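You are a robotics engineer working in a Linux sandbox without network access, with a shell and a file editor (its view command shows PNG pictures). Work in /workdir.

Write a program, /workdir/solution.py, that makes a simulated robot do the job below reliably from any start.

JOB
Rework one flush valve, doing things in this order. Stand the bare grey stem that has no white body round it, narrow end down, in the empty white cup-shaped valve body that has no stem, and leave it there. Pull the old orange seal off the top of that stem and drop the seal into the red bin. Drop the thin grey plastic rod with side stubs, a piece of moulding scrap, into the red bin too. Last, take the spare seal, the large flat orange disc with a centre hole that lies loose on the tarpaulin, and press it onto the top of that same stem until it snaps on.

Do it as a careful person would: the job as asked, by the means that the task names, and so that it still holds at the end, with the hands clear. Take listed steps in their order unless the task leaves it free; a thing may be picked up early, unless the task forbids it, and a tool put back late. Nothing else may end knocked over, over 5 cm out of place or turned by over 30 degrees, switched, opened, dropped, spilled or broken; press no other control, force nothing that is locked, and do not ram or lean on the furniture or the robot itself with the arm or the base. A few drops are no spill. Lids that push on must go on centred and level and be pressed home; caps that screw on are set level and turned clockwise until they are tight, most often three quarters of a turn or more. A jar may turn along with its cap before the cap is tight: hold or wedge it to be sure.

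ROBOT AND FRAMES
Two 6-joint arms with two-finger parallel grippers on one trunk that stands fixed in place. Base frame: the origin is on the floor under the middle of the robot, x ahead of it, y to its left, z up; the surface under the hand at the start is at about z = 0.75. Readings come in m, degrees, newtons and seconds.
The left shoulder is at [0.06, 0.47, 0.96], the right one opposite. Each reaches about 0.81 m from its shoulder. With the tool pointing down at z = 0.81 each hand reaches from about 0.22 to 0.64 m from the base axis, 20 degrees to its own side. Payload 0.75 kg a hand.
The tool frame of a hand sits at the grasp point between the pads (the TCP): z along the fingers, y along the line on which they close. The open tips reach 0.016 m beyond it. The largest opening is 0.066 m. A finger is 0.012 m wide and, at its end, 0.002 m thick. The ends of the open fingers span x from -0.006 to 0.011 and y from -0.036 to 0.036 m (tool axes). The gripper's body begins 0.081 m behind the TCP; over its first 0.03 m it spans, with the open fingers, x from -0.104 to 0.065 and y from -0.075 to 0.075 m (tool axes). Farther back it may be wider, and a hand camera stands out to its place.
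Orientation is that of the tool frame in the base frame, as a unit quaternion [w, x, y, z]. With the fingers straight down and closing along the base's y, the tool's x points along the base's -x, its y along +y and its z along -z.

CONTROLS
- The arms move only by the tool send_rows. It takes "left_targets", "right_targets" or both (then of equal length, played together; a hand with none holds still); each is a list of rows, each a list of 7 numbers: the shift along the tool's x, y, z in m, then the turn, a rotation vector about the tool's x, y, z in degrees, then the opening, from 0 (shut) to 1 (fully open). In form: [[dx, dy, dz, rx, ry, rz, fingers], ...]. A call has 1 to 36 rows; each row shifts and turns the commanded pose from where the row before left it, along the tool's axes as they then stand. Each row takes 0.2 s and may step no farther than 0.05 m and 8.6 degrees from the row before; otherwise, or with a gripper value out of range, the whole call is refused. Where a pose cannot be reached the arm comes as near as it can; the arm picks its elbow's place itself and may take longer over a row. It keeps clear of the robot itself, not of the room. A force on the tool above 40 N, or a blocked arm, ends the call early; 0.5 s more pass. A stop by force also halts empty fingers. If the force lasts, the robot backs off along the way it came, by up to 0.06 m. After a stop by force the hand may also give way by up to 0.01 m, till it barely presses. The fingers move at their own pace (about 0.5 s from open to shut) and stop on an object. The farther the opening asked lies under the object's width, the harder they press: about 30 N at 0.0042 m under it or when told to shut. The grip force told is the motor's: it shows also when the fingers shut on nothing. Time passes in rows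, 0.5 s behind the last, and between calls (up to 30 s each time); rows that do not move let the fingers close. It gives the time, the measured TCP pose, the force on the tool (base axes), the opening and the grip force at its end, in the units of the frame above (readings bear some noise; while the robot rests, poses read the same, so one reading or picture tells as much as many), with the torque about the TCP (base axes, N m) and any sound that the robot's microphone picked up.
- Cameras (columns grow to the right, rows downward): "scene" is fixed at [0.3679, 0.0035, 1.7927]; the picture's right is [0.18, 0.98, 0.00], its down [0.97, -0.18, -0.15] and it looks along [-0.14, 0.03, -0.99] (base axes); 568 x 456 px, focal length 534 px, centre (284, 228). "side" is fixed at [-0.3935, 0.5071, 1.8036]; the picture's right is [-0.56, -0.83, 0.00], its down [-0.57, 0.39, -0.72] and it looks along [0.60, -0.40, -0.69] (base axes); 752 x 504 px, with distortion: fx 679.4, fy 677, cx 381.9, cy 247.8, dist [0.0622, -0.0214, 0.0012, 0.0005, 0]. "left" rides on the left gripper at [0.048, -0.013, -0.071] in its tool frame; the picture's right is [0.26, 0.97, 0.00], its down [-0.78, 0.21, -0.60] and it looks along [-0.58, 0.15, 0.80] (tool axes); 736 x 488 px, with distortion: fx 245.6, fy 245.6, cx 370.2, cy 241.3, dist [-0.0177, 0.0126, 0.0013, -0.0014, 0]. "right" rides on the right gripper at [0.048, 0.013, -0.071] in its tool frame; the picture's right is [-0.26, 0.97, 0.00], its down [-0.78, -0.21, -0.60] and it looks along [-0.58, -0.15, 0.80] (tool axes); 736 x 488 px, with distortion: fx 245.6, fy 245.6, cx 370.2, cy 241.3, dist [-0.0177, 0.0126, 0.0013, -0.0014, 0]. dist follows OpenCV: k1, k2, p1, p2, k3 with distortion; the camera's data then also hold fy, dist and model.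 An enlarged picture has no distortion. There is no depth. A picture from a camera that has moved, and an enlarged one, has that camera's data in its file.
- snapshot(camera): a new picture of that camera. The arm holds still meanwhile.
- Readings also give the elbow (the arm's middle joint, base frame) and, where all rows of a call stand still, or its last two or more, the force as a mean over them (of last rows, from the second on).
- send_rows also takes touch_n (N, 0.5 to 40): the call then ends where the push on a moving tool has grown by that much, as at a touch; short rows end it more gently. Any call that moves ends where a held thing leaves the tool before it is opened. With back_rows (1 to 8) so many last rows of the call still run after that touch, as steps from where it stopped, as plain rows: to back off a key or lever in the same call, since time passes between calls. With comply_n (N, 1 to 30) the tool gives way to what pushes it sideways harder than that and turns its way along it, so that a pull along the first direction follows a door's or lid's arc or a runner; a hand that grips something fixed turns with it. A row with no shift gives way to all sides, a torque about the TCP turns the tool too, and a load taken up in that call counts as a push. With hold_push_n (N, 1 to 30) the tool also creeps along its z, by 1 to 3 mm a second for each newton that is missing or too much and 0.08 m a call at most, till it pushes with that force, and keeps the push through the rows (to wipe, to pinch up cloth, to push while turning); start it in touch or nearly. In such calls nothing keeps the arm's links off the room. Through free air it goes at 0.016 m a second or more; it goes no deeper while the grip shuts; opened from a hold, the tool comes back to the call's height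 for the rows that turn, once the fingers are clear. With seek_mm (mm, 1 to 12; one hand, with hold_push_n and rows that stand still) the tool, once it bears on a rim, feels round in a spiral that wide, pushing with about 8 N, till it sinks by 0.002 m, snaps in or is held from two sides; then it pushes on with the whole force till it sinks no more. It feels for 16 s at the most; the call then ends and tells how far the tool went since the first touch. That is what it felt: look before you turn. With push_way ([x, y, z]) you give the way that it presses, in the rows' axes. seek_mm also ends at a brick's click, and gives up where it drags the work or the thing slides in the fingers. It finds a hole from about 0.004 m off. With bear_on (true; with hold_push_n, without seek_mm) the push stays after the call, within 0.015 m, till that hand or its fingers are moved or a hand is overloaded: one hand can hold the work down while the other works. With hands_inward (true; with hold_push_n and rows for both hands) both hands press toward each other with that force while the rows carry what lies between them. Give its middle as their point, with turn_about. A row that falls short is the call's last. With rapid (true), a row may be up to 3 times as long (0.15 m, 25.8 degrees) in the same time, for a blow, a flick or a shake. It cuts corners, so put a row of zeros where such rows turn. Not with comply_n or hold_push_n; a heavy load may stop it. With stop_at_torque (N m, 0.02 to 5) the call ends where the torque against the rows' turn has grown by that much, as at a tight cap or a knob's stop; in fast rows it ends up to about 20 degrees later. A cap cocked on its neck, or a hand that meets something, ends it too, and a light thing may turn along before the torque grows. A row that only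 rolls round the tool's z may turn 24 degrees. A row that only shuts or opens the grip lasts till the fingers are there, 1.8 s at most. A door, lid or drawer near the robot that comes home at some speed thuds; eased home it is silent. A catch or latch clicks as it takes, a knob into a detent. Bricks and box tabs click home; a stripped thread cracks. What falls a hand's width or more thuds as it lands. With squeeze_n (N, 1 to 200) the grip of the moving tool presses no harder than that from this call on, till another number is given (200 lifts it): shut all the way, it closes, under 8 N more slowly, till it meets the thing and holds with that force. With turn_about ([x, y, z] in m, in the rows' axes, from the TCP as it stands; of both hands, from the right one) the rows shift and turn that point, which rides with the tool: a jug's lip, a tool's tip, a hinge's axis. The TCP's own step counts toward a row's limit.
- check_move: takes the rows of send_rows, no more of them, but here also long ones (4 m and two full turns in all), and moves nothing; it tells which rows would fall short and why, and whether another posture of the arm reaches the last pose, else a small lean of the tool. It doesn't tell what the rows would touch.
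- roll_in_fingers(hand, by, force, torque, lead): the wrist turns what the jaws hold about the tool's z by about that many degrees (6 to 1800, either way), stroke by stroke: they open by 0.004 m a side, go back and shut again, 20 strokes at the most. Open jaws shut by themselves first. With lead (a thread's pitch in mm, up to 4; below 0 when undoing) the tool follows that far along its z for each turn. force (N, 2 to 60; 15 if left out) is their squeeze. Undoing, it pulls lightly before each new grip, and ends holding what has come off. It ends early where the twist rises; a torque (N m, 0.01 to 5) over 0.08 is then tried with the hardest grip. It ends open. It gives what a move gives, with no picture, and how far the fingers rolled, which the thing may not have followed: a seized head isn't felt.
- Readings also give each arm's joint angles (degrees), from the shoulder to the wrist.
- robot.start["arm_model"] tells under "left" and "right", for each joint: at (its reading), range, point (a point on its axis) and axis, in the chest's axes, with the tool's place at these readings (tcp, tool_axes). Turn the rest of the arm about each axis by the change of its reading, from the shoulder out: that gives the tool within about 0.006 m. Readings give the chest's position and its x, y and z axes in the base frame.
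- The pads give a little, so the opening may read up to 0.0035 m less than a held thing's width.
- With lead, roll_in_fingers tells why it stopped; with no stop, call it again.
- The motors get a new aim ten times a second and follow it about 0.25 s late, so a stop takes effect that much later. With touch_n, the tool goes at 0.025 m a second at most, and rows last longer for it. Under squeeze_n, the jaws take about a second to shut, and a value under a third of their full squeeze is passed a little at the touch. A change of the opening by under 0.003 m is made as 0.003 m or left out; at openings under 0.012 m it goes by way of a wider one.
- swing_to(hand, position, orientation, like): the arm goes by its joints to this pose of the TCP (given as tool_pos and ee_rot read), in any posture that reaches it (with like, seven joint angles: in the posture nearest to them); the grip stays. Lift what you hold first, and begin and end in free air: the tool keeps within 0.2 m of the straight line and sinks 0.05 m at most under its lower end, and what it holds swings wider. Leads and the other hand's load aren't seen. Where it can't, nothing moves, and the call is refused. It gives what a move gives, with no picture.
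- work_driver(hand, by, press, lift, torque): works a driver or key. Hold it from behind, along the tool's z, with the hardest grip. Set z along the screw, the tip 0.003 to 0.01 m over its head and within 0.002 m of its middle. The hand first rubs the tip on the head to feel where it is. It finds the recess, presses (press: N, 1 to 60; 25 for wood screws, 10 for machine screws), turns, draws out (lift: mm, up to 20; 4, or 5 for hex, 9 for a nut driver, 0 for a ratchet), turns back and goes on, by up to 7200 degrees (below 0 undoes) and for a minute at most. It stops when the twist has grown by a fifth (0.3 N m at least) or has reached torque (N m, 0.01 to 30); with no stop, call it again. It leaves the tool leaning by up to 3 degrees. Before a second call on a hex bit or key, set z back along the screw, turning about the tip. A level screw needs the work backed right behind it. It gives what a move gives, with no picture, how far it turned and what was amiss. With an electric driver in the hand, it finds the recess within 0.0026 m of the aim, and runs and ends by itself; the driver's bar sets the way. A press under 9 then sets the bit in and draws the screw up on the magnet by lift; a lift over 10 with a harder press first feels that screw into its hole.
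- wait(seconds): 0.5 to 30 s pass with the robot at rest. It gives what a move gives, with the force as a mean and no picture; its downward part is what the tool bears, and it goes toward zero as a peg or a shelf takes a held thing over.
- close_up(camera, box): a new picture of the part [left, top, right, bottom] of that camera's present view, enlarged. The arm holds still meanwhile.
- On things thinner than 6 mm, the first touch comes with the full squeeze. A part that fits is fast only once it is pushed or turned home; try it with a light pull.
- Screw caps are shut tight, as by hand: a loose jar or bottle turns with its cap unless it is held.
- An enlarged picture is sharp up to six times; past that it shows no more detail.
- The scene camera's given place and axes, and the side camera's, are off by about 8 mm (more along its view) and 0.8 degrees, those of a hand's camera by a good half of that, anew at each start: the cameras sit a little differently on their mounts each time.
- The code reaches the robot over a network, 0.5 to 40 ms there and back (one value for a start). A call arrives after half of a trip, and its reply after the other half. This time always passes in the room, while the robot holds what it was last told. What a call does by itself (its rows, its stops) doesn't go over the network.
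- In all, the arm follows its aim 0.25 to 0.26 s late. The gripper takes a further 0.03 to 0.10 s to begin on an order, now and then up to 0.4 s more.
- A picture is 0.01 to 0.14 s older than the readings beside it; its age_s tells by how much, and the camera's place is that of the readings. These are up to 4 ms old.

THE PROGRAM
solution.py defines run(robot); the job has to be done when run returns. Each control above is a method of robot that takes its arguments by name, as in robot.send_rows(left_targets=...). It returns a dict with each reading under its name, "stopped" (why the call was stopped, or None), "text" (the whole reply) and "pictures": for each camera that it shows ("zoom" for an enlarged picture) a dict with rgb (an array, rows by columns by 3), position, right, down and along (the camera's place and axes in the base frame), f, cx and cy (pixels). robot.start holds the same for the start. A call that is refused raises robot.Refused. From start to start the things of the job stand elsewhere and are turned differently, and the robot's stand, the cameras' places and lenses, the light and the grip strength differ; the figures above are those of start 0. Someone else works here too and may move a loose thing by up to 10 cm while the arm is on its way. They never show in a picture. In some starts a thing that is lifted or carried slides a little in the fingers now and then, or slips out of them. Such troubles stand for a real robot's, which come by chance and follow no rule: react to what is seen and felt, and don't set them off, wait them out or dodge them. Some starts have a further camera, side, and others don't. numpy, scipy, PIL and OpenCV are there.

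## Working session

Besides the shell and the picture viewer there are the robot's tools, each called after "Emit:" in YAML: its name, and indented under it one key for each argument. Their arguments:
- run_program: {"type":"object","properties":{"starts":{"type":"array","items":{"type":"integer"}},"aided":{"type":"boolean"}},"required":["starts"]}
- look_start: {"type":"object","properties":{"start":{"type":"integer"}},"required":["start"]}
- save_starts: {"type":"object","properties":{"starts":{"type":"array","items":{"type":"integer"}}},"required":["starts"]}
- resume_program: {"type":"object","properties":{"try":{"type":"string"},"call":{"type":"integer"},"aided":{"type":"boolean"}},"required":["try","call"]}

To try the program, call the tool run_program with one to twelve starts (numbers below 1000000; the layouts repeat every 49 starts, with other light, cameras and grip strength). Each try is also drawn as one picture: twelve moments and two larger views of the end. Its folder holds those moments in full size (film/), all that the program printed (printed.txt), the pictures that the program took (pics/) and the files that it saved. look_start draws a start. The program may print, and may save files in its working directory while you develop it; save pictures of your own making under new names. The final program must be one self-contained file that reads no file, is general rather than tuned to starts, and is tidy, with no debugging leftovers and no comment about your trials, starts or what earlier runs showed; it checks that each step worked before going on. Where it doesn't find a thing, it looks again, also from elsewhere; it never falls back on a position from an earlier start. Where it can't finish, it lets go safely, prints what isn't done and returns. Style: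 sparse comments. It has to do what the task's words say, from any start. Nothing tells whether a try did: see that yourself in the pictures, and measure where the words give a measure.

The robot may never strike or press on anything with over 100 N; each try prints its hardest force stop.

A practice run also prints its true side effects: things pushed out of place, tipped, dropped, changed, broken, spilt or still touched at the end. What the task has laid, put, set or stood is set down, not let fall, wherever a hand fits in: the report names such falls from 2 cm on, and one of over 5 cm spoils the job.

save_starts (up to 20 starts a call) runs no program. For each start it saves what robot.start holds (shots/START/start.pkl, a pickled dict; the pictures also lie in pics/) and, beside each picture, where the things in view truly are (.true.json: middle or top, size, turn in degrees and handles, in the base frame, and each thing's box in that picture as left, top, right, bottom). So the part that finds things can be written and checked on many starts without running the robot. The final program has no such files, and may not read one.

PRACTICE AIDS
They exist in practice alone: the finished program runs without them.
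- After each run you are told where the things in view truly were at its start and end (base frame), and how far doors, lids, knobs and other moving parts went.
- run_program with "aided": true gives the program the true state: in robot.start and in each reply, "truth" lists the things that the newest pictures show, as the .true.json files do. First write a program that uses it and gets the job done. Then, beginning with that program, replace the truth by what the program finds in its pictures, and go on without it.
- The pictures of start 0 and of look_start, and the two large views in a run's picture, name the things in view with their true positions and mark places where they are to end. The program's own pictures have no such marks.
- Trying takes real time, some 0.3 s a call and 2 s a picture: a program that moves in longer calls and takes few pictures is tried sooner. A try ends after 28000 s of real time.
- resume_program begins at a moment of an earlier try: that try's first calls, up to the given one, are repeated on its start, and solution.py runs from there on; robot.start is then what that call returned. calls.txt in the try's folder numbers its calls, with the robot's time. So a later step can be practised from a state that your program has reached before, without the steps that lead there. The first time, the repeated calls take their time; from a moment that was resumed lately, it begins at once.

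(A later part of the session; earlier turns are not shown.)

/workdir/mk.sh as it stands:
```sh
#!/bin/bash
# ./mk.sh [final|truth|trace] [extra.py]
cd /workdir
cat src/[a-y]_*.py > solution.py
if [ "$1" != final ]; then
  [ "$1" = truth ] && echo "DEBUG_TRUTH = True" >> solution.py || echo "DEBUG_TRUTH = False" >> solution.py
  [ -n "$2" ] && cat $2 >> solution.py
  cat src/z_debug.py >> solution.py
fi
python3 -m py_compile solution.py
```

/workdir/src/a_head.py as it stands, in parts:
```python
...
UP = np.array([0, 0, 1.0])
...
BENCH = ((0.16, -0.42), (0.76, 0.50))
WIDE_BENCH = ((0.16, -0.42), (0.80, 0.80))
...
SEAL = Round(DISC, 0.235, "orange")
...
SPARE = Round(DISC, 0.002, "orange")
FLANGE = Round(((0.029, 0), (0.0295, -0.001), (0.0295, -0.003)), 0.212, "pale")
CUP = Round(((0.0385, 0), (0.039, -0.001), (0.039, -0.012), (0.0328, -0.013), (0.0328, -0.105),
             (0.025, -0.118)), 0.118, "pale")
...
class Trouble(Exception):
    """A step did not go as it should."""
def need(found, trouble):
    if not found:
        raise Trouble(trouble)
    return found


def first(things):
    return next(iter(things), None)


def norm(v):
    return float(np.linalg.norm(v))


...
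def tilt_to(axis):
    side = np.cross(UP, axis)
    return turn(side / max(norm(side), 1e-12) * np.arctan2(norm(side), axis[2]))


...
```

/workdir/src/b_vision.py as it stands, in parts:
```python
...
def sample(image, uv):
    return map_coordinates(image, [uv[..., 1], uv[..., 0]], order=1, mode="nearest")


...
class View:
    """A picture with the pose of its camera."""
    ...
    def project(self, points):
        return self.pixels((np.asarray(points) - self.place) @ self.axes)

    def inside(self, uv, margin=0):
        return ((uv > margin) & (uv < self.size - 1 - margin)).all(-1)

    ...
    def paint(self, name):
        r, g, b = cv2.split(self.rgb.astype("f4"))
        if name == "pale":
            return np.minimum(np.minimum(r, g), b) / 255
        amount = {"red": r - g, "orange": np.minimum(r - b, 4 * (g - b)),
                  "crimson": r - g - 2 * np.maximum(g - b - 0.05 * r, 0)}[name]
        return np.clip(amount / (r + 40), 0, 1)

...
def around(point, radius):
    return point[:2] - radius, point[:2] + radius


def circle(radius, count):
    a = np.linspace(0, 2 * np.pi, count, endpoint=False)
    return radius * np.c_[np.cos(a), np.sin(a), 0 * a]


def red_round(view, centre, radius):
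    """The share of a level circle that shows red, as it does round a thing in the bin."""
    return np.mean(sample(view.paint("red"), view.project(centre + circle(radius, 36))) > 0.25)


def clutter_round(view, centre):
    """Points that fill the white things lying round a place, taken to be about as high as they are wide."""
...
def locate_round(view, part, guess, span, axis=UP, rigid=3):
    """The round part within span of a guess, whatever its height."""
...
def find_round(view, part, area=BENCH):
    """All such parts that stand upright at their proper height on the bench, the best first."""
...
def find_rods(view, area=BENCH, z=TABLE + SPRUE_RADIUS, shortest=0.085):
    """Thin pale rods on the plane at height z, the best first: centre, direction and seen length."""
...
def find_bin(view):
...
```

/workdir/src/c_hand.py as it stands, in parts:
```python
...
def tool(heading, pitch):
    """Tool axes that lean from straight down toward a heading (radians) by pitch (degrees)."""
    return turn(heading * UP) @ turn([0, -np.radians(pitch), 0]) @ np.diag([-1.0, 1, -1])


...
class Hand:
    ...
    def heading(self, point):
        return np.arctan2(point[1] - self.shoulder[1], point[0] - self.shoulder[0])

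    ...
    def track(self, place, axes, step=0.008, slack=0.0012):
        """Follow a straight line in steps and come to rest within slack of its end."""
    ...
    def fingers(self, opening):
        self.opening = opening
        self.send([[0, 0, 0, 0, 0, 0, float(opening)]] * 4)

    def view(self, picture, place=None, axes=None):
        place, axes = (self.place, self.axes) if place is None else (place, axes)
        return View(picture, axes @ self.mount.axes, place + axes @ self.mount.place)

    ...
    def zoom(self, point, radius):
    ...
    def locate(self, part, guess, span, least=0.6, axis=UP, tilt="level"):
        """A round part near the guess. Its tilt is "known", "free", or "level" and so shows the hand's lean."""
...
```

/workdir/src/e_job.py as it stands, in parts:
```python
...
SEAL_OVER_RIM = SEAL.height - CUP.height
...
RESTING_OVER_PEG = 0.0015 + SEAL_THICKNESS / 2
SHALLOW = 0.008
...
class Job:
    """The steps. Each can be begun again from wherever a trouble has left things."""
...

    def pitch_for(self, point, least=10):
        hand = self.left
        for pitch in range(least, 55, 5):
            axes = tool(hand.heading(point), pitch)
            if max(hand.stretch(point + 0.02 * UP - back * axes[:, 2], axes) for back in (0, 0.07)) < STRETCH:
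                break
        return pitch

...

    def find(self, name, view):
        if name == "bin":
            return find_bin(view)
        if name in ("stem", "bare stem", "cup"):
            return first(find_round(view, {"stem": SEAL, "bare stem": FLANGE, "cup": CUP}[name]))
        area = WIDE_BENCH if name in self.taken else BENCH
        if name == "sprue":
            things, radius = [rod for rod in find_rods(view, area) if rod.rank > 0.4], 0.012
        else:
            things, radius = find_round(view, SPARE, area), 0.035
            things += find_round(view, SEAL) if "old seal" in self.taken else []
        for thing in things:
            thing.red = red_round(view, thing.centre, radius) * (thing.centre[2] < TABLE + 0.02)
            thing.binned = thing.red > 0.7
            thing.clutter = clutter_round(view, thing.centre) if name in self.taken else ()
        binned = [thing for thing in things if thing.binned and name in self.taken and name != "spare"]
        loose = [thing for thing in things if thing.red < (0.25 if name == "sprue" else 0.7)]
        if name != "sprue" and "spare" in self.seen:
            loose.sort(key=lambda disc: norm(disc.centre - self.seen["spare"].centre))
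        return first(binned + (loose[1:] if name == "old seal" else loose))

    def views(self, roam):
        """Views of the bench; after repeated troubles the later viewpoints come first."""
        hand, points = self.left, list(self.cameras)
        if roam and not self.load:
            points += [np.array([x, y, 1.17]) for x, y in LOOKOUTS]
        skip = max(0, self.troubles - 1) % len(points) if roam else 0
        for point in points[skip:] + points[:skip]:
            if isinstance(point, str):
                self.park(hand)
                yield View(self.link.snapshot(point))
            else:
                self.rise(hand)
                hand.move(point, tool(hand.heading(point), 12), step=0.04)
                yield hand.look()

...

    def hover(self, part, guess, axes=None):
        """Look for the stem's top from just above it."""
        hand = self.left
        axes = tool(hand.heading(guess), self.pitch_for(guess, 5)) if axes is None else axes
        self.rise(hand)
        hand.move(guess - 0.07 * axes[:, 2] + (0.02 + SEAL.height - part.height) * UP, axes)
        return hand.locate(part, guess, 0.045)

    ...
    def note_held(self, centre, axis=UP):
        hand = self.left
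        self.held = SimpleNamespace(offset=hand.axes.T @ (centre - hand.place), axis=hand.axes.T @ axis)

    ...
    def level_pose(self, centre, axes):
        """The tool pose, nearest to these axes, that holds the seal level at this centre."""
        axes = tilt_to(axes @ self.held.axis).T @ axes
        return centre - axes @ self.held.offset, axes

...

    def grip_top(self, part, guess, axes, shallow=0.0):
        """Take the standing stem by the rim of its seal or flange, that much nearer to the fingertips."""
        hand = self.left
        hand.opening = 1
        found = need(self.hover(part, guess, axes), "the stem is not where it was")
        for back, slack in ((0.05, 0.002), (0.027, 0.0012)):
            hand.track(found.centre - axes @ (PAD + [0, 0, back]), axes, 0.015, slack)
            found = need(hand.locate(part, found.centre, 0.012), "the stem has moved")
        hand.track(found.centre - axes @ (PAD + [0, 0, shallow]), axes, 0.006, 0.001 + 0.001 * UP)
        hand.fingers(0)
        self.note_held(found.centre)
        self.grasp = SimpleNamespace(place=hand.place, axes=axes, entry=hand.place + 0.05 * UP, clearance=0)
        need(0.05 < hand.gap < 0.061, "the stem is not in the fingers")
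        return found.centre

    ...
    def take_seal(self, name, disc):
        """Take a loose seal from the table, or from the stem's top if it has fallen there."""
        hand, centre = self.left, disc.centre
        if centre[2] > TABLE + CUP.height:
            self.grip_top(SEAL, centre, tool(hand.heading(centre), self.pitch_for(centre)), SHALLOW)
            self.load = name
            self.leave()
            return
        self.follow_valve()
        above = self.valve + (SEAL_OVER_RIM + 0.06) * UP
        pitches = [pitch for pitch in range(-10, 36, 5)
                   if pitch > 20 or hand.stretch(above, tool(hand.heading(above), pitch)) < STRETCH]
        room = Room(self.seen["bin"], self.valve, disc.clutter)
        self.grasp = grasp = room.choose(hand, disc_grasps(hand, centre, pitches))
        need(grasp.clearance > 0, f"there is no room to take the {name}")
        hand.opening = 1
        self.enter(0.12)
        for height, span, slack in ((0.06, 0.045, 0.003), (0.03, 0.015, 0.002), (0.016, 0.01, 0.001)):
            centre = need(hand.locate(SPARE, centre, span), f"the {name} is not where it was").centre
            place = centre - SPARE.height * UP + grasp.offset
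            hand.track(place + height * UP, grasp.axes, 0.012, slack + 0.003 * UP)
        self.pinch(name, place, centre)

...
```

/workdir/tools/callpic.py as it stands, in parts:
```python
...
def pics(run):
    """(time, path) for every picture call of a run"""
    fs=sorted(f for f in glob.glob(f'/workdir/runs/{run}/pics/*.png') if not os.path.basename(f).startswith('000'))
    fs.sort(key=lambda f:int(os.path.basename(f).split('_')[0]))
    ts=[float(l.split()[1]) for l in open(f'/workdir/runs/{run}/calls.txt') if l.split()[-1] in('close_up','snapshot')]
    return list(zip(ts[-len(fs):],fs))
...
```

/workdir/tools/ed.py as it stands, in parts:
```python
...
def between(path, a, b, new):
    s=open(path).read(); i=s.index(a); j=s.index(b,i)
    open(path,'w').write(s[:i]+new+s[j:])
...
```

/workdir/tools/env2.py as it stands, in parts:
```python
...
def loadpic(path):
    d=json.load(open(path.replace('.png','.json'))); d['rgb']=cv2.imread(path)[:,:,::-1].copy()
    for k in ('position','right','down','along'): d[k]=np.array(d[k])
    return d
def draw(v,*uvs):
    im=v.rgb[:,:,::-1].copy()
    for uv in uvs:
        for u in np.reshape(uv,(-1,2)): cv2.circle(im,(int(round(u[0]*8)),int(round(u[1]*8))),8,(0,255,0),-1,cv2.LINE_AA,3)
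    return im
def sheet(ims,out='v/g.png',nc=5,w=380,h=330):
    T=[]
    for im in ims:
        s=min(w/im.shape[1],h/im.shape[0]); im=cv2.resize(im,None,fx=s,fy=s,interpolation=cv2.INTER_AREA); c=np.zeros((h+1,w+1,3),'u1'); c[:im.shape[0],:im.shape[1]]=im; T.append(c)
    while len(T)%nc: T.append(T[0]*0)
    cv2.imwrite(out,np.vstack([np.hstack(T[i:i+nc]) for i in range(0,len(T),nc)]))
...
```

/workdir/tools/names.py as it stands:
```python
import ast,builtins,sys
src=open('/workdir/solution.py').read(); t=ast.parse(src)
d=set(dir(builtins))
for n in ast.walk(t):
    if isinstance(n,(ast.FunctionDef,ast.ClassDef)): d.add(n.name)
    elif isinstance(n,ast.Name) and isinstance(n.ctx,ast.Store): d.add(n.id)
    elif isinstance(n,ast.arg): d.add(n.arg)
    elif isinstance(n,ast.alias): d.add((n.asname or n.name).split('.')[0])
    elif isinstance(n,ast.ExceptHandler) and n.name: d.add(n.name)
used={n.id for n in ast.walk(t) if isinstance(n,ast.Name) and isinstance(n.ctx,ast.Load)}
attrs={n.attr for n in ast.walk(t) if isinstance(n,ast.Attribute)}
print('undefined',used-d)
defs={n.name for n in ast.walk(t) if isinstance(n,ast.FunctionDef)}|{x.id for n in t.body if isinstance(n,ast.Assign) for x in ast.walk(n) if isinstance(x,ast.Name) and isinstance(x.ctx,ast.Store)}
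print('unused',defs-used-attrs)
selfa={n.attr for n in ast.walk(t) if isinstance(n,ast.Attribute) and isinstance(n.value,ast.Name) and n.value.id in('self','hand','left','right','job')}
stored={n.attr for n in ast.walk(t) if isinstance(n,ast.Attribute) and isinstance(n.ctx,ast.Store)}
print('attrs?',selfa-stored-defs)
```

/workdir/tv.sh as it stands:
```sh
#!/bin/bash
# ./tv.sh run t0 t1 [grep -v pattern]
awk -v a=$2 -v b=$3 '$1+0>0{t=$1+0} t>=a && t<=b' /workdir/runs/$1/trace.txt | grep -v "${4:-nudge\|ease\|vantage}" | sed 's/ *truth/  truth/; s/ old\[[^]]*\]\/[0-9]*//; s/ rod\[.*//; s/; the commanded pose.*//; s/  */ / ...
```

```bash
cd /workdir && python3 - <<'E'
from tools.env2 import *
fs=sorted(glob.glob('runs/039_start983/pics/*zoom.png'),key=lambda f:int(os.path.basename(f).split('_')[0]))[-7:]
ims=[]
for f in fs:
    v=View(loadpic(f)); g=np.array([0.343,0.224,0.985])
    r=locate_round(v,SEAL,g,0.045,UP,0)
    print(f[-12:], r and (r.centre, np.degrees(r.axis[:2]).round(1), round(r.fit,2)))
    ims.append(draw(v, v.project(circle(.029,60)@tilt_to(r.axis).T+r.centre)) if r else draw(v))
sheet(ims[:6],nc=3)
E
```

```text
516_zoom.png (array([0.3411, 0.2164, 0.9908]), array([-13.4,  17.3]), np.float64(1.0))
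525_zoom.png (array([0.3414, 0.2179, 0.9905]), array([-12.6,  16.8]), np.float64(1.0))
533_zoom.png (array([0.3415, 0.2181, 0.9904]), array([-12.6,  17.2]), np.float64(1.0))
550_zoom.png (array([0.3413, 0.2168, 0.9911]), array([-13.5,  17.2]), np.float64(1.0))
563_zoom.png (array([0.3412, 0.2163, 0.991 ]), array([-13.4,  17.2]), np.float64(1.0))
574_zoom.png (array([0.3414, 0.2162, 0.9906]), array([-13.7,  17.1]), np.float64(1.0))
583_zoom.png (array([0.341 , 0.216 , 0.9908]), array([-13.4,  17.1]), np.float64(1.0))
```

View /workdir/v/g.png

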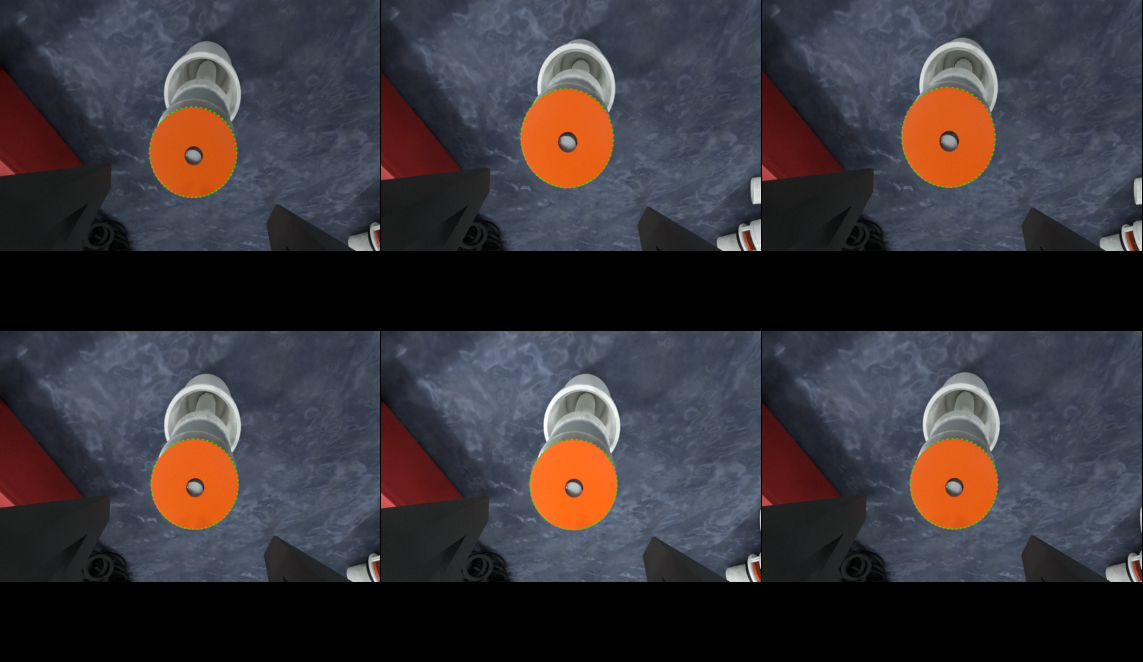

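```bash
cd /workdir && python3 - <<'E'
from tools.ed import *
sub(J, '''    def pitch_for(self, point, least=10):
        hand = self.left
        for pitch in range(least, 55, 5):
            axes = tool(hand.heading(point), pitch)
''', '''    def pitch_for(self, point, least=10, axis=UP):
        hand = self.left
        for pitch in range(least, 55, 5):
            axes = tilt_to(axis) @ tool(hand.heading(point), pitch)
''')
sub(J, '''    def hover(self, part, guess, axes=None):''', '''    def hover(self, part, guess, axes=None, **how):''')
sub(J, '''        return hand.locate(part, guess, 0.045)''', '''        return hand.locate(part, guess, 0.045, **how)''')
sub(J, '''    def grip_top(self, part, guess, axes, shallow=0.0):''', '''    def grip_top(self, part, guess, axes, shallow=0.0, **how):''')
sub(J, '''need(self.hover(part, guess, axes), "the stem is not where it was")''', '''need(self.hover(part, guess, axes, **how), "the stem is not where it was")''')
sub(J, '''need(hand.locate(part, found.centre, 0.012), "the stem has moved")''', '''need(hand.locate(part, found.centre, 0.012, **how), "the stem has moved")''')
sub(J, '''        self.note_held(found.centre)
        self.grasp = SimpleNamespace(place=hand.place''', '''        self.note_held(found.centre, how.get("axis", UP))
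        self.grasp = SimpleNamespace(place=hand.place''')
sub(J, '''            self.grip_top(SEAL, centre, tool(hand.heading(centre), self.pitch_for(centre)), SHALLOW)
            self.load = name
''', '''            disc = need(self.hover(SEAL, centre, tilt="free"), f"the {name} is not where it was")
            axes = tilt_to(disc.axis) @ tool(hand.heading(centre), self.pitch_for(centre, axis=disc.axis))
            self.grip_top(SEAL, disc.centre, axes, SHALLOW, axis=disc.axis, tilt="free")
            self.load = name
            self.taken[name] += 1
''')
E
./mk.sh truth runs/039_start983/state_call468.txt && python3 tools/names.py
```

```text
undefined {'RESUME'}
unused {'__getattr__'}
attrs? set()
cat: runs/039_start983/state_call468.txt: No such file or directory
```

Emit:
resume_program:
  try: "039_start983"
  call: 468
  aided: true

```text
start 983: the program ran to its end; ended at 394 s after 0 calls; force stops 0; side effects: spare seal was dropped, not set down; picture: runs/040_start983/film.png
truly, at the start (base frame, m): pull-out valve stem middle [0.43, 0.08, 0.869], turned -90.0 degrees; take-apart flush valve middle [0.35, 0.22, 0.809], turned -90.0 degrees; orange seal middle [0.43, 0.08, 0.985], turned -90.0 degrees; reject bin middle [0.32, -0.17, 0.812], turned 0.0 degrees; plastic sprue middle [0.252, 0.022, 0.753], turned -112.0 degrees; rubber washer middle [0.527, -0.113, 0.79], turned 25.0 degrees; rubber washer middle [0.507, -0.136, 0.778], turned 122.0 degrees; rubber washer middle [0.538, -0.104, 0.789], turned 144.0 degrees; rubber washer middle [0.514, -0.142, 0.778], turned 87.0 degrees; rubber washer middle [0.521, -0.152, 0.779], turned 82.0 degrees; rubber washer middle [0.527, -0.16, 0.779], turned -179.0 degrees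; rubber washer middle [0.536, -0.173, 0.778], turned -121.0 degrees; rubber washer middle [0.589, -0.134, 0.806], turned -51.0 degrees; rubber washer middle [0.562, -0.139, 0.774], turned -118.0 degrees; rubber washer middle [0.548, -0.183, 0.776], turned -64.0 degrees; rubber washer middle [0.562, -0.101, 0.753], turned -99.0 degrees
truly, at the end (base frame, m): pull-out valve stem middle [0.349, 0.222, 0.869], turned -84.0 degrees; take-apart flush valve middle [0.346, 0.223, 0.809], turned -96.0 degrees; orange seal middle [0.304, -0.141, 0.756], turned -108.0 degrees; reject bin middle [0.32, -0.17, 0.812], turned 0.0 degrees; plastic sprue middle [0.274, -0.08, 0.757], turned 146.0 degrees; spare seal middle [0.217, 0.231, 0.752], turned 49.0 degrees; valve base middle [0.547, -0.347, 0.784], turned 131.0 degrees
truly, parts that move: valve stem slides from 0 (shut) to -32 (open) mm: 1.5 at the start, -7.3 to 1.5 on the way, -2.3 at the end
KeyError: 'left'
```

```bash
cd /workdir && ls runs/039_start983 | tr '\n' ' '; echo; grep -n "" runs/039_start983/calls.txt | sed -n '383,390p;460,472p' | cut -c1-120; echo; tail -5 runs/040_start983/calls.txt | cut -c1-120; ls runs/040_start983
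```

```text
calls.txt film film.png pics printed.txt solution.py state_call469.txt state_call476.txt state_call486.txt state_call494.txt state_call509.txt state_call522.txt state_call533.txt state_call542.txt trace.txt 
383:383 323.6 s send_rows
384:384 324.7 s send_rows
385:385 327.5 s send_rows
386:386 329.3 s send_rows
387:387 330.0 s send_rows
388:388 330.0 s snapshot
389:389 330.4 s snapshot
390:390 332.6 s send_rows
460:460 388.8 s send_rows
461:461 389.5 s send_rows
462:462 390.2 s send_rows
463:463 390.2 s close_up
464:464 391.1 s send_rows
465:465 392.0 s send_rows
466:466 393.1 s send_rows
467:467 394.8 s send_rows
468:468 394.9 s snapshot
469:469 394.9 s snapshot
470:470 396.6 s send_rows
471:471 396.6 s snapshot
472:472 399.2 s send_rows

464 391.0 s send_rows
465 391.7 s send_rows
466 392.9 s send_rows
467 394.2 s send_rows
468 394.2 s snapshot
calls.txt
film
film.png
pics
printed.txt
solution.py
trace.txt
```

```bash
cd /workdir && mkdir -p tests && cat > tests/askew.py <<'E'
_press_on, _once = Job.press_on, []
def _drop(self, peg):
    if not _once:
        _once.append(1)
        hand = self.left
        hand.track(*self.level_pose(peg + [0.002, -0.002, RESTING_OVER_PEG + 0.003], tool(hand.heading(peg), 0)), 0.012, 0.001)
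        self.load = None
        hand.fingers(1)
        raise Trouble("test release")
    return _press_on(self, peg)
Job.press_on = _drop
E
cat runs/030_start983/state_call386.txt tests/askew.py > /tmp/x.py && ./mk.sh truth /tmp/x.py
```

```text
(no output)
```

Emit:
resume_program:
  try: "030_start983"
  call: 386
  aided: true

```text
start 983: the program ran to its end; ended at 621 s after 305 calls; force stops 0; side effects: open valve was pushed out of place; spare seal was dropped, not set down; picture: runs/041_start983/film.png
truly, at the start (base frame, m): pull-out valve stem middle [0.43, 0.08, 0.869], turned -90.0 degrees; take-apart flush valve middle [0.35, 0.22, 0.809], turned -90.0 degrees; orange seal middle [0.43, 0.08, 0.985], turned -90.0 degrees; reject bin middle [0.32, -0.17, 0.812], turned 0.0 degrees; plastic sprue middle [0.252, 0.022, 0.753], turned -112.0 degrees; rubber washer middle [0.527, -0.113, 0.79], turned 25.0 degrees; rubber washer middle [0.507, -0.136, 0.778], turned 122.0 degrees; rubber washer middle [0.538, -0.104, 0.789], turned 144.0 degrees; rubber washer middle [0.514, -0.142, 0.778], turned 87.0 degrees; rubber washer middle [0.521, -0.152, 0.779], turned 82.0 degrees; rubber washer middle [0.527, -0.16, 0.779], turned -179.0 degrees; rubber washer middle [0.536, -0.173, 0.778], turned -121.0 degrees; rubber washer middle [0.589, -0.134, 0.806], turned -51.0 degrees; rubber washer middle [0.562, -0.139, 0.774], turned -118.0 degrees; rubber washer middle [0.548, -0.183, 0.776], turned -64.0 degrees; rubber washer middle [0.562, -0.101, 0.753], turned -99.0 degrees
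truly, at the end (base frame, m): pull-out valve stem middle [0.313, 0.345, 0.78], turned -166.0 degrees; take-apart flush valve middle [0.324, 0.317, 0.785], turned -146.0 degrees; orange seal middle [0.304, -0.141, 0.756], turned -108.0 degrees; reject bin middle [0.32, -0.17, 0.812], turned 0.0 degrees; plastic sprue middle [0.274, -0.08, 0.757], turned 146.0 degrees; finished flush valve middle [0.428, 0.627, 0.809], turned -170.0 degrees; valve stem middle [0.423, 0.621, 0.807], slid to 0.0015 (shut 0.0, open -0.032); rubber washer middle [0.43, 0.744, 0.87], turned -111.0 degrees; valve base middle [0.433, 0.743, 0.872], turned -111.0 degrees; valve base middle [0.482, 0.698, 0.837], turned -170.0 degrees; rubber washer middle [0.48, 0.695, 0.836], turned -170.0 degrees; valve base middle [0.547, -0.347, 0.784], turned 131.0 degrees
truly, parts that move: valve stem slides from 0 (shut) to -32 (open) mm: 1.5 at the start, -7.3 to 1.5 on the way, 1.5 at the end
Trouble: test release.
Trouble: the spare can't be found.
Trouble: the spare can't be found.
Trouble: the spare can't be found.
Trouble: the spare is not where it was.
Trouble: the left arm falls short.
Trouble: the left arm was stopped: stopped in row 1 (left hand): the held thing left the tool; the commanded pose is now the measured one.
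Trouble: the left arm falls short.
Not done: pressing the spare seal on.
Not done: pressing the spare seal on.
```

```bash
cd /workdir && ./tv.sh 041_start983 378 640 | head -90
```

```text
 378.9 L track [0.372 0.2268 1.0197] err [-0.4 -0. 1.2] off [-2. 3.1 10.6] F [ 16.6 -12.6 4.9]
 378.9 L locate FLANGE [0.3453 0.2226 0.9636] d [-2.6 0.5 0.3] n [0. 0.] fit 0.54
 381.6 L track [0.3467 0.221 1.009 ] err [-0. 0.6 0.3] off [-4.3 0.4 9.6] F [ 15.1 -12. 3.6]
 382.9 L fingers 1 0.066 [0.3458 0.2204 1.0095] F [ 15. -10.8 4.2]
 385.2 L fingers 1 0.066 [0.3469 0.2192 1.0568] F [-0.2 1.1 -9.3]
 truth stem[0.347, 0.223, 0.869]/0 cup[0.346, 0.223, 0.809]/0 spare[0.349, 0.223, 0.988]/159
 385.2 L recovered at call 453 load None
 truth stem[0.347, 0.223, 0.869]/0 cup[0.346, 0.223, 0.809]/0 spare[0.349, 0.223, 0.988]/159
 401.5 L glance spareNone
Trouble: the spare can't be found.
 403.1 L fingers 1 0.066 [0.2961 0.5471 1.1679] F [ -8.4 -4. -10.7]
 truth stem[0.347, 0.223, 0.869]/0 cup[0.346, 0.223, 0.809]/0 spare[0.349, 0.223, 0.988]/159
 403.1 L recovered at call 469 load None
 truth stem[0.347, 0.223, 0.869]/0 cup[0.346, 0.223, 0.809]/0 spare[0.349, 0.223, 0.988]/159
 420.6 L glance spareNone
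Trouble: the spare can't be found.
 422.4 L fingers 1 0.066 [0.3053 0.4335 1.1484] F [-0.6 0.9 2.6]
 truth stem[0.347, 0.223, 0.869]/0 cup[0.346, 0.223, 0.809]/0 spare[0.349, 0.223, 0.988]/159
 422.4 L recovered at call 486 load None
 truth stem[0.347, 0.223, 0.869]/0 cup[0.346, 0.223, 0.809]/0 spare[0.349, 0.223, 0.988]/159
 437.7 L glance spareNone
Trouble: the spare can't be found.
 439.9 L fingers 1 0.066 [0.3055 0.4327 1.1481] F [0.7 1.3 5.8]
 truth stem[0.347, 0.223, 0.869]/0 cup[0.346, 0.223, 0.809]/0 spare[0.349, 0.223, 0.988]/159
 439.9 L recovered at call 502 load None
 truth stem[0.347, 0.223, 0.869]/0 cup[0.346, 0.223, 0.809]/0 spare[0.349, 0.223, 0.988]/159
 447.8 L glance spare[0.5094 0.0079 0.752 ]
 451.1 L glance bare stem[ 0.6428 -0.2406 0.962 ]
 451.1 L grasp clear 0.015 cost 1.34 gap 0.066 z [ 0.3631 -0.2163 -0.9063] y [0.5119 0.8591 0. ] entry [-25. 43.3 272.1]
 463.8 L track [0.4989 0.0247 0.8879] err [-0. 0.7 0.1] off [-2.9 -0.9 -3.6] F [ 3.7 -4.3 6.9]
 463.8 L locate SPARE NONE [0.5094 0.0079 0.752 ]
Trouble: the spare is not where it was.
 469.3 L track [0.4979 0.0265 0.9169] err [ 1.2 -1.4 -0.5] off [-0.7 -2.4 28.9] F [ 14.9 -15.2 -3. ]
 475.3 L track [0.4832 0.0519 1.04 ] err [ 0.8 -1. 0.5] off [-2.1 3.3 30. ] F [ 1.4 -2. -7.4]
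 truth stem[0.347, 0.223, 0.869]/0 cup[0.346, 0.223, 0.809]/0 spare[0.349, 0.223, 0.988]/159
 476.7 L fingers 1 0.066 [0.4836 0.051 1.0428] F [ 7. -7.6 -4. ]
 truth stem[0.347, 0.223, 0.869]/0 cup[0.346, 0.223, 0.809]/0 spare[0.349, 0.223, 0.988]/159
 476.7 L recovered at call 537 load None
 truth stem[0.347, 0.223, 0.869]/0 cup[0.346, 0.223, 0.809]/0 spare[0.349, 0.223, 0.988]/159
 487.1 L glance spare[0.3439 0.2214 0.985 ]
 489.6 L locate SEAL [0.3471 0.2209 0.9887] d [ 3.2 -0.5 3.7] n [20.3 2.6] fit 1.00
 491.0 L locate SEAL [0.3489 0.2211 0.9898] d [1.8 0.2 1.1] n [20. 3.7] fit 1.00
 494.4 L track [0.3624 0.2272 1.0376] err [ 0.1 -0.5 -1.7] off [-1.1 -0.6 -3.1] F [-3.6 1.4 0.9]
 494.4 L locate SEAL [0.3488 0.2215 0.9899] d [-0.1 0.4 0.1] n [19.8 3.8] fit 1.00
 502.5 L track [0.3572 0.2239 1.0156] err [ 0. -0.5 -0.5] off [-1. -0.1 14.9] F [ 3.3 -2.6 -5.7]
 502.5 L locate SEAL [0.3489 0.2216 0.9899] d [0.1 0.1 0. ] n [19.8 3.8] fit 1.00
 505.5 L track [0.353 0.221 0.9974] err [0. 0.8 1.6] off [-3. -0.8 7.1] F [ 8.5 -4.7 -0.6]
 507.0 L fingers 0 0.0564 [0.3522 0.2213 0.9991] F [ 3.4 -1.8 0.2]
 510.1 L track [0.3522 0.2213 1.0291] err [ 0.2 -0.3 -2.4] off [-1.3 -0.6 16.2] F [ 0. 1.4 -9.7]
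 511.6 L track [0.3522 0.2213 1.0491] err [ 0. -1.1 -0.3] off [-1.3 1. 16.4] F [-1.1 -0.7 -9.6]
 truth stem[0.347, 0.223, 0.869]/0 cup[0.346, 0.223, 0.809]/0 spare[0.348, 0.222, 1.038]/158
 512.5 L locate SEAL [0.3491 0.2198 1.0686] d [-0.7 -0.2 0.3] n [19.8 3.8] fit 0.92
Trouble: the left arm falls short.
 truth stem[0.347, 0.223, 0.869]/0 cup[0.346, 0.223, 0.809]/0 spare[0.43, 0.101, 1.065]/167
 515.4 L recovered at call 583 load spare
 truth stem[0.347, 0.223, 0.869]/0 cup[0.346, 0.223, 0.809]/0 spare[0.43, 0.101, 1.066]/167
 515.4 L locate SEAL [0.4296 0.1001 1.0679] d [ 0. -0. 0.2] n [12.3 2.6] fit 0.82
 521.0 L glance bare stem[0.3418 0.2212 0.962 ]
 521.0 L locate SEAL [0.3107 0.4307 1.1307] d [ 0.1 0.1 -0.1] n [4.7 1.3] fit 0.98
 526.2 L locate FLANGE [0.351 0.2203 0.9643] d [ 9.2 -0.9 2.3] n [ 1.9 -0.7] fit 0.68
 526.2 L locate SEAL [0.3451 0.1924 1.0526] d [ 0.7 -0.5 -5.3] n [-4.3 2.2] fit 0.86
 529.7 L track [0.3595 0.1754 1.0292] err [-0.1 0.1 -0.8] off [ 3.1 0.2 -1.2] F [-13.2 11.2 -5.7]
 529.7 L locate FLANGE [0.3484 0.2215 0.9636] d [-2.6 1.2 -0.8] n [-1.6 0.2] fit 0.67
 532.1 TEXT call 597 heard: thud, thud
 532.1 TEXT call 597 stopped in row 1 (left hand): the held thing left the tool
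Trouble: the left arm was stopped: stopped in row 1 (left hand): the held thing left the tool
 534.7 L fingers 1 0.066 [0.3662 0.1865 1.0678] F [-8.6 8.7 -8.7]
 truth stem[0.313, 0.345, 0.78]/91 cup[0.324, 0.317, 0.785]/86 spare[0.4, 0.102, 0.752]/0
 534.7 L recovered at call 600 load None
 truth stem[0.313, 0.345, 0.78]/91 cup[0.324, 0.317, 0.785]/86 spare[0.4, 0.102, 0.752]/0
 539.2 L glance spare[0.3948 0.0998 0.752 ]
 539.2 L glance bare stem[ 0.6428 -0.2406 0.962 ]
 539.2 L grasp clear 0.059 cost 1.39 gap 0.066 z [ 0.0888 -0.4132 -0.9063] y [0.9777 0.2102 0. ] entry [ 0. 0. 272.1]
 550.1 L track [0.3945 0.1011 0.8879] err [1.2 0.4 0.6] off [-2.3 1.3 -9.2] F [ 2.3 -2.7 7.1]
 550.1 L locate SPARE [0.4015 0.1013 0.7543] d [6.8 1.5 2.3] n [-1.7 0.1] fit 0.91
 554.4 L track [0.4013 0.1026 0.8302] err [-0.2 -0.3 -0.9] off [-2.1 3.4 -7.9] F [ 3. -4.1 6.7]
 554.4 L locate SPARE [0.4013 0.1025 0.7537] d [-0.2 1.2 -0.6] n [-0.4 0.3] fit 1.00
 556.6 L track [0.4011 0.1038 0.7996] err [-0.1 0.4 0. ] off [-4.2 2.7 -8.8] F [ 3.8 -1.5 6.5]
 556.6 L locate SPARE [0.4017 0.1025 0.7537] d [0.3 0. 0.1] n [-0.1 -0. ] fit 0.98
 558.9 L track [0.4014 0.1038 0.7856] err [-0.6 0.8 -2. ] off [-1.1 -1. -4.3] F [-12.2 11.5 4.5]
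 566.2 L bear at [ 2.3 -0.6 0.8] free 6.7 F [ 4.6 -1.6 16. ] off [ -8.5 5.3 -15.5]
 570.0 L fingers 0 0.0564 [0.4021 0.1052 0.7705] F [10.6 -7.6 2.1]
 574.2 L track [0.4021 0.1052 0.8005] err [ 0.4 -1.8 1.4] off [ 4.5 -4. 16. ] F [ 4.5 -3.1 -8.7]
 582.1 L track [0.3945 0.1011 1.04 ] err [ 1.3 -1.3 -0.1] off [-2.8 -0.3 17.8] F [ -0.1 1.4 -10.5]
 truth stem[0.313, 0.345, 0.78]/91 cup[0.324, 0.317, 0.785]/86 spare[0.396, 0.099, 1.02]/0
 583.3 L locate SEAL [0.3967 0.0974 1.059 ] d [0.8 1.6 0.3] n [0.1 0.4] fit 0.88
Trouble: the left arm falls short.
 truth stem[0.313, 0.345, 0.78]/91 cup[0.324, 0.317, 0.785]/86 spare[0.486, 0.033, 1.068]/2
 585.8 L recovered at call 657 load spare
 truth stem[0.313, 0.345, 0.78]/91 cup[0.324, 0.317, 0.785]/86 spare[0.486, 0.033, 1.068]/2
```

View /workdir/runs/041_start983/film.png

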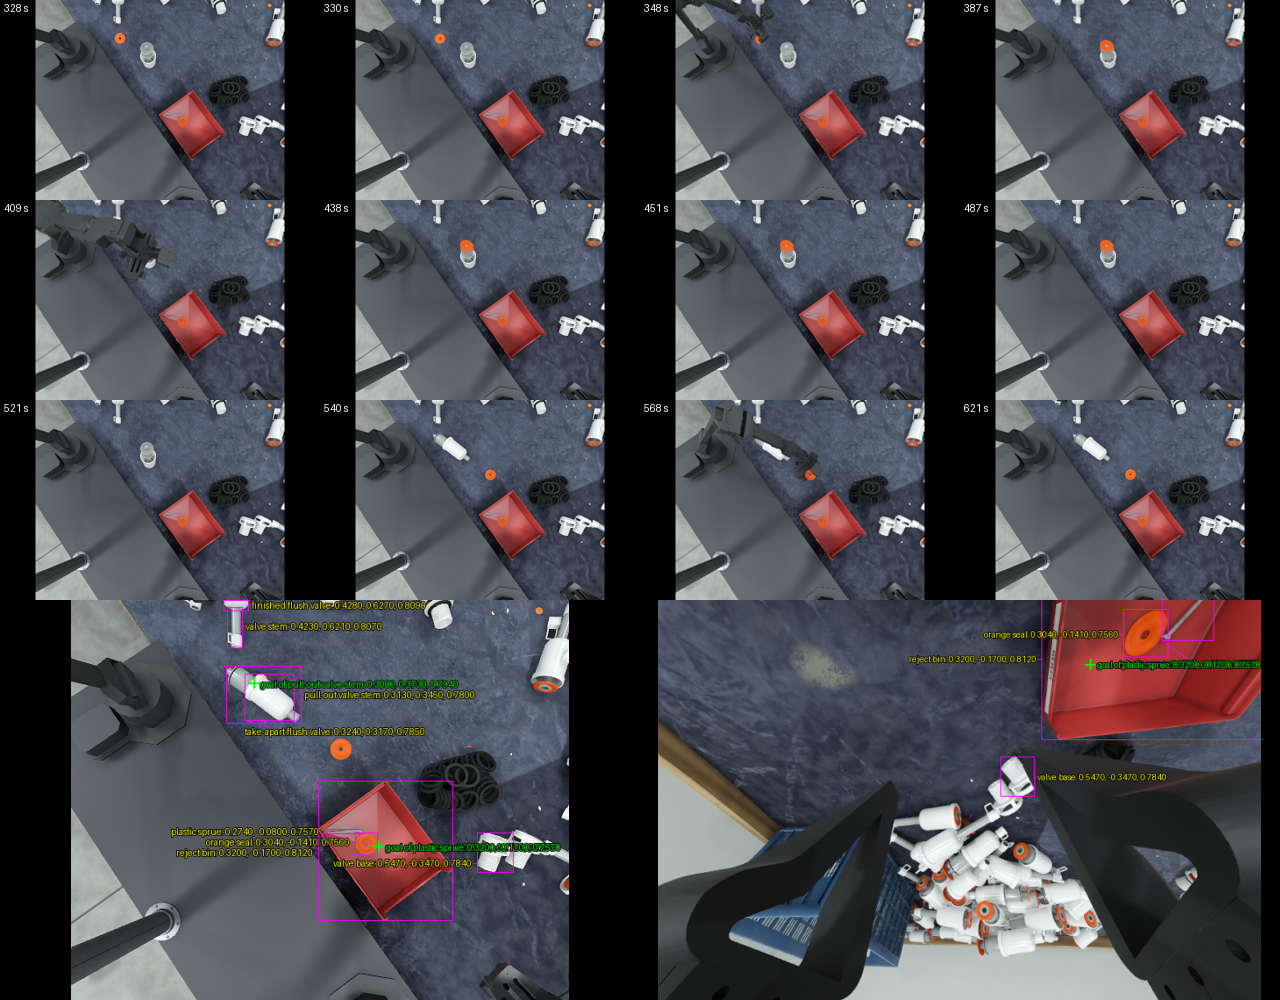

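```bash
cd /workdir && python3 - <<'E'
from tools.env2 import *
from tools.callpic import pics
P=[(t,f) for t,f in pics('041_start983') if 512<t<533 and 'zoom' in f]
print(P)
sheet([cv2.imread(f) for t,f in P],nc=3,w=420,h=340)
E
sed -n '590,600p' runs/041_start983/calls.txt; grep -n "vantage" runs/041_start983/trace.txt | awk '$1+0>0' | sed -n 4,9p
```

```text
[(512.5, '/workdir/runs/041_start983/pics/626_zoom.png'), (515.4, '/workdir/runs/041_start983/pics/631_zoom.png'), (521.8, '/workdir/runs/041_start983/pics/634_zoom.png'), (526.2, '/workdir/runs/041_start983/pics/636_zoom.png'), (526.6, '/workdir/runs/041_start983/pics/637_zoom.png'), (529.7, '/workdir/runs/041_start983/pics/641_zoom.png')]
590 526.2 s close_up
591 526.6 s close_up
592 527.8 s send_rows
593 528.8 s send_rows
594 529.7 s send_rows
595 529.7 s close_up
596 531.2 s send_rows
597 532.1 s send_rows
598 533.0 s send_rows
599 534.7 s send_rows
600 534.8 s snapshot
86: 512.5 L vantage [-72.5 125.6  95. ]
95: 521.0 L vantage [  5.2 -29.5  95. ]
98: 526.2 L vantage [  7.8 -44.3  50. ]
101: 529.7 L vantage [20.  0. 42.]
128: 583.3 L vantage [ 23.4 132.9  95. ]
```

View /workdir/v/g.png

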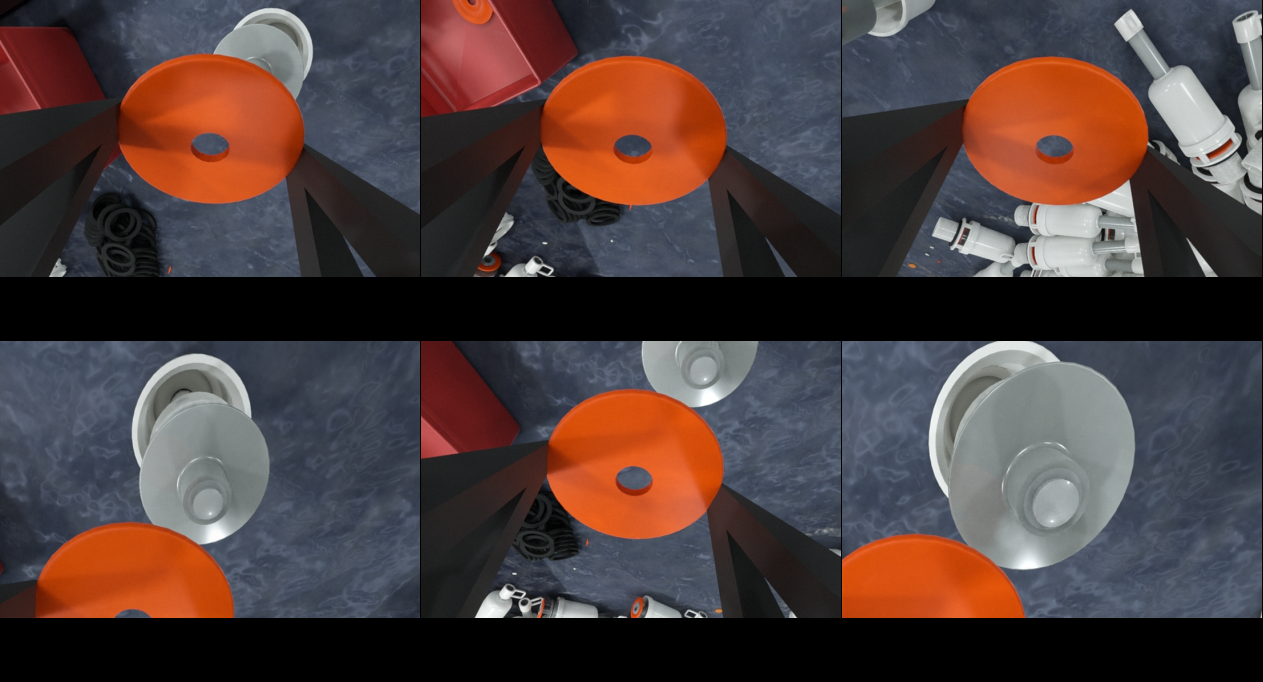

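```bash
cd /workdir && python3 - <<'E'
from tools.ed import *
sub(V, '''def red_round(view, centre, radius):
    """The share of a level circle that shows red, as it does round a thing in the bin."""
    return np.mean(sample(view.paint("red"), view.project(centre + circle(radius, 36))) > 0.25)
''', '''def painted_share(view, paint, centre, radius):
    """The share of a level circle that shows this colour."""
    uv = view.project(centre + circle(radius, 36))
    return np.mean((sample(view.paint(paint), uv) > 0.25) & view.inside(uv))
''')
between(J, '''    def find(self, name, view):''', '''    def views(self, roam):''',
'''    def find(self, name, view):
        if name == "bin":
            return find_bin(view)
        if name in ("stem", "bare stem", "cup"):
            area = BENCH if self.valve is None else around(self.valve, 0.17)
            return first(find_round(view, {"stem": SEAL, "bare stem": FLANGE, "cup": CUP}[name], area))
        fallen = name in self.taken
        area = WIDE_BENCH if fallen else BENCH
        if name == "sprue":
            things, radius = [rod for rod in find_rods(view, area) if rod.rank > 0.4], 0.012
        else:
            things, radius = find_round(view, SPARE, area), 0.035
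            if fallen and painted_share(view, "orange", self.valve + SEAL_OVER_RIM * UP, 0.012) > 0.4:
                return SimpleNamespace(centre=self.valve + SEAL_OVER_RIM * UP, binned=False, clutter=())
        for thing in things:
            thing.red = painted_share(view, "red", thing.centre, radius)
            thing.binned = thing.red > 0.7
            thing.clutter = clutter_round(view, thing.centre) if fallen else ()
        binned = [thing for thing in things if thing.binned and fallen and name != "spare"]
        loose = [thing for thing in things if thing.red < (0.25 if name == "sprue" else 0.7)]
        if name != "sprue" and "spare" in self.seen:
            loose.sort(key=lambda disc: norm(disc.centre - self.seen["spare"].centre))
        return first(binned + (loose[1:] if name == "old seal" else loose))

''')
E
grep -n "red_round" -r src tools/*.py | head; python3 - <<'E'
from tools.env2 import *
from tools.callpic import pics
top=np.array([0.348,0.222,0.985])
for t,f in pics('041_start983'):
    if ('scene' in f or 'side' in f or 'left' in f) and (385<t<450 or t<335):
        v=View(loadpic(f)); print(t,f[-13:],round(painted_share(v,'orange',top,0.012),2),end=' | ')
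E
```

```text
330.0 428_scene.png 0.0 | 330.4 429_scene.png 0.0 | 385.2 /495_side.png 0.86 | 385.2 /496_side.png 0.86 | 387.0 499_scene.png 1.0 | 387.4 /500_side.png 0.86 | 389.6 /502_left.png 0.92 | 392.3 /504_left.png 0.75 | 395.4 /506_left.png 0.0 | 397.6 /508_left.png 0.64 | 401.5 /510_left.png 0.0 | 403.1 /512_side.png 0.86 | 403.2 /513_side.png 0.86 | 404.7 /515_side.png 0.86 | 406.9 /517_left.png 0.94 | 409.3 /520_left.png 0.75 | 412.7 /522_left.png 0.0 | 414.9 /524_left.png 0.67 | 418.8 /526_left.png 0.0 | 420.6 528_scene.png 1.0 | 422.4 /530_side.png 0.86 | 422.4 /531_side.png 0.89 | 424.2 /533_left.png 0.94 | 426.5 /535_left.png 0.75 | 429.7 /537_left.png 0.0 | 432.0 /539_left.png 0.67 | 435.9 /541_left.png 0.0 | 437.7 543_scene.png 1.0 | 438.1 /544_side.png 0.86 | 439.9 /546_side.png 0.86 | 440.0 /547_side.png 0.86 | 442.3 /549_left.png 0.75 | 445.5 /551_left.png 0.0 | 447.8 /553_left.png 0.64 | 
```

```bash
cd /workdir && ./mk.sh trace && python3 tools/names.py
```

```text
undefined {'RESUME'}
unused {'__getattr__'}
attrs? set()
```

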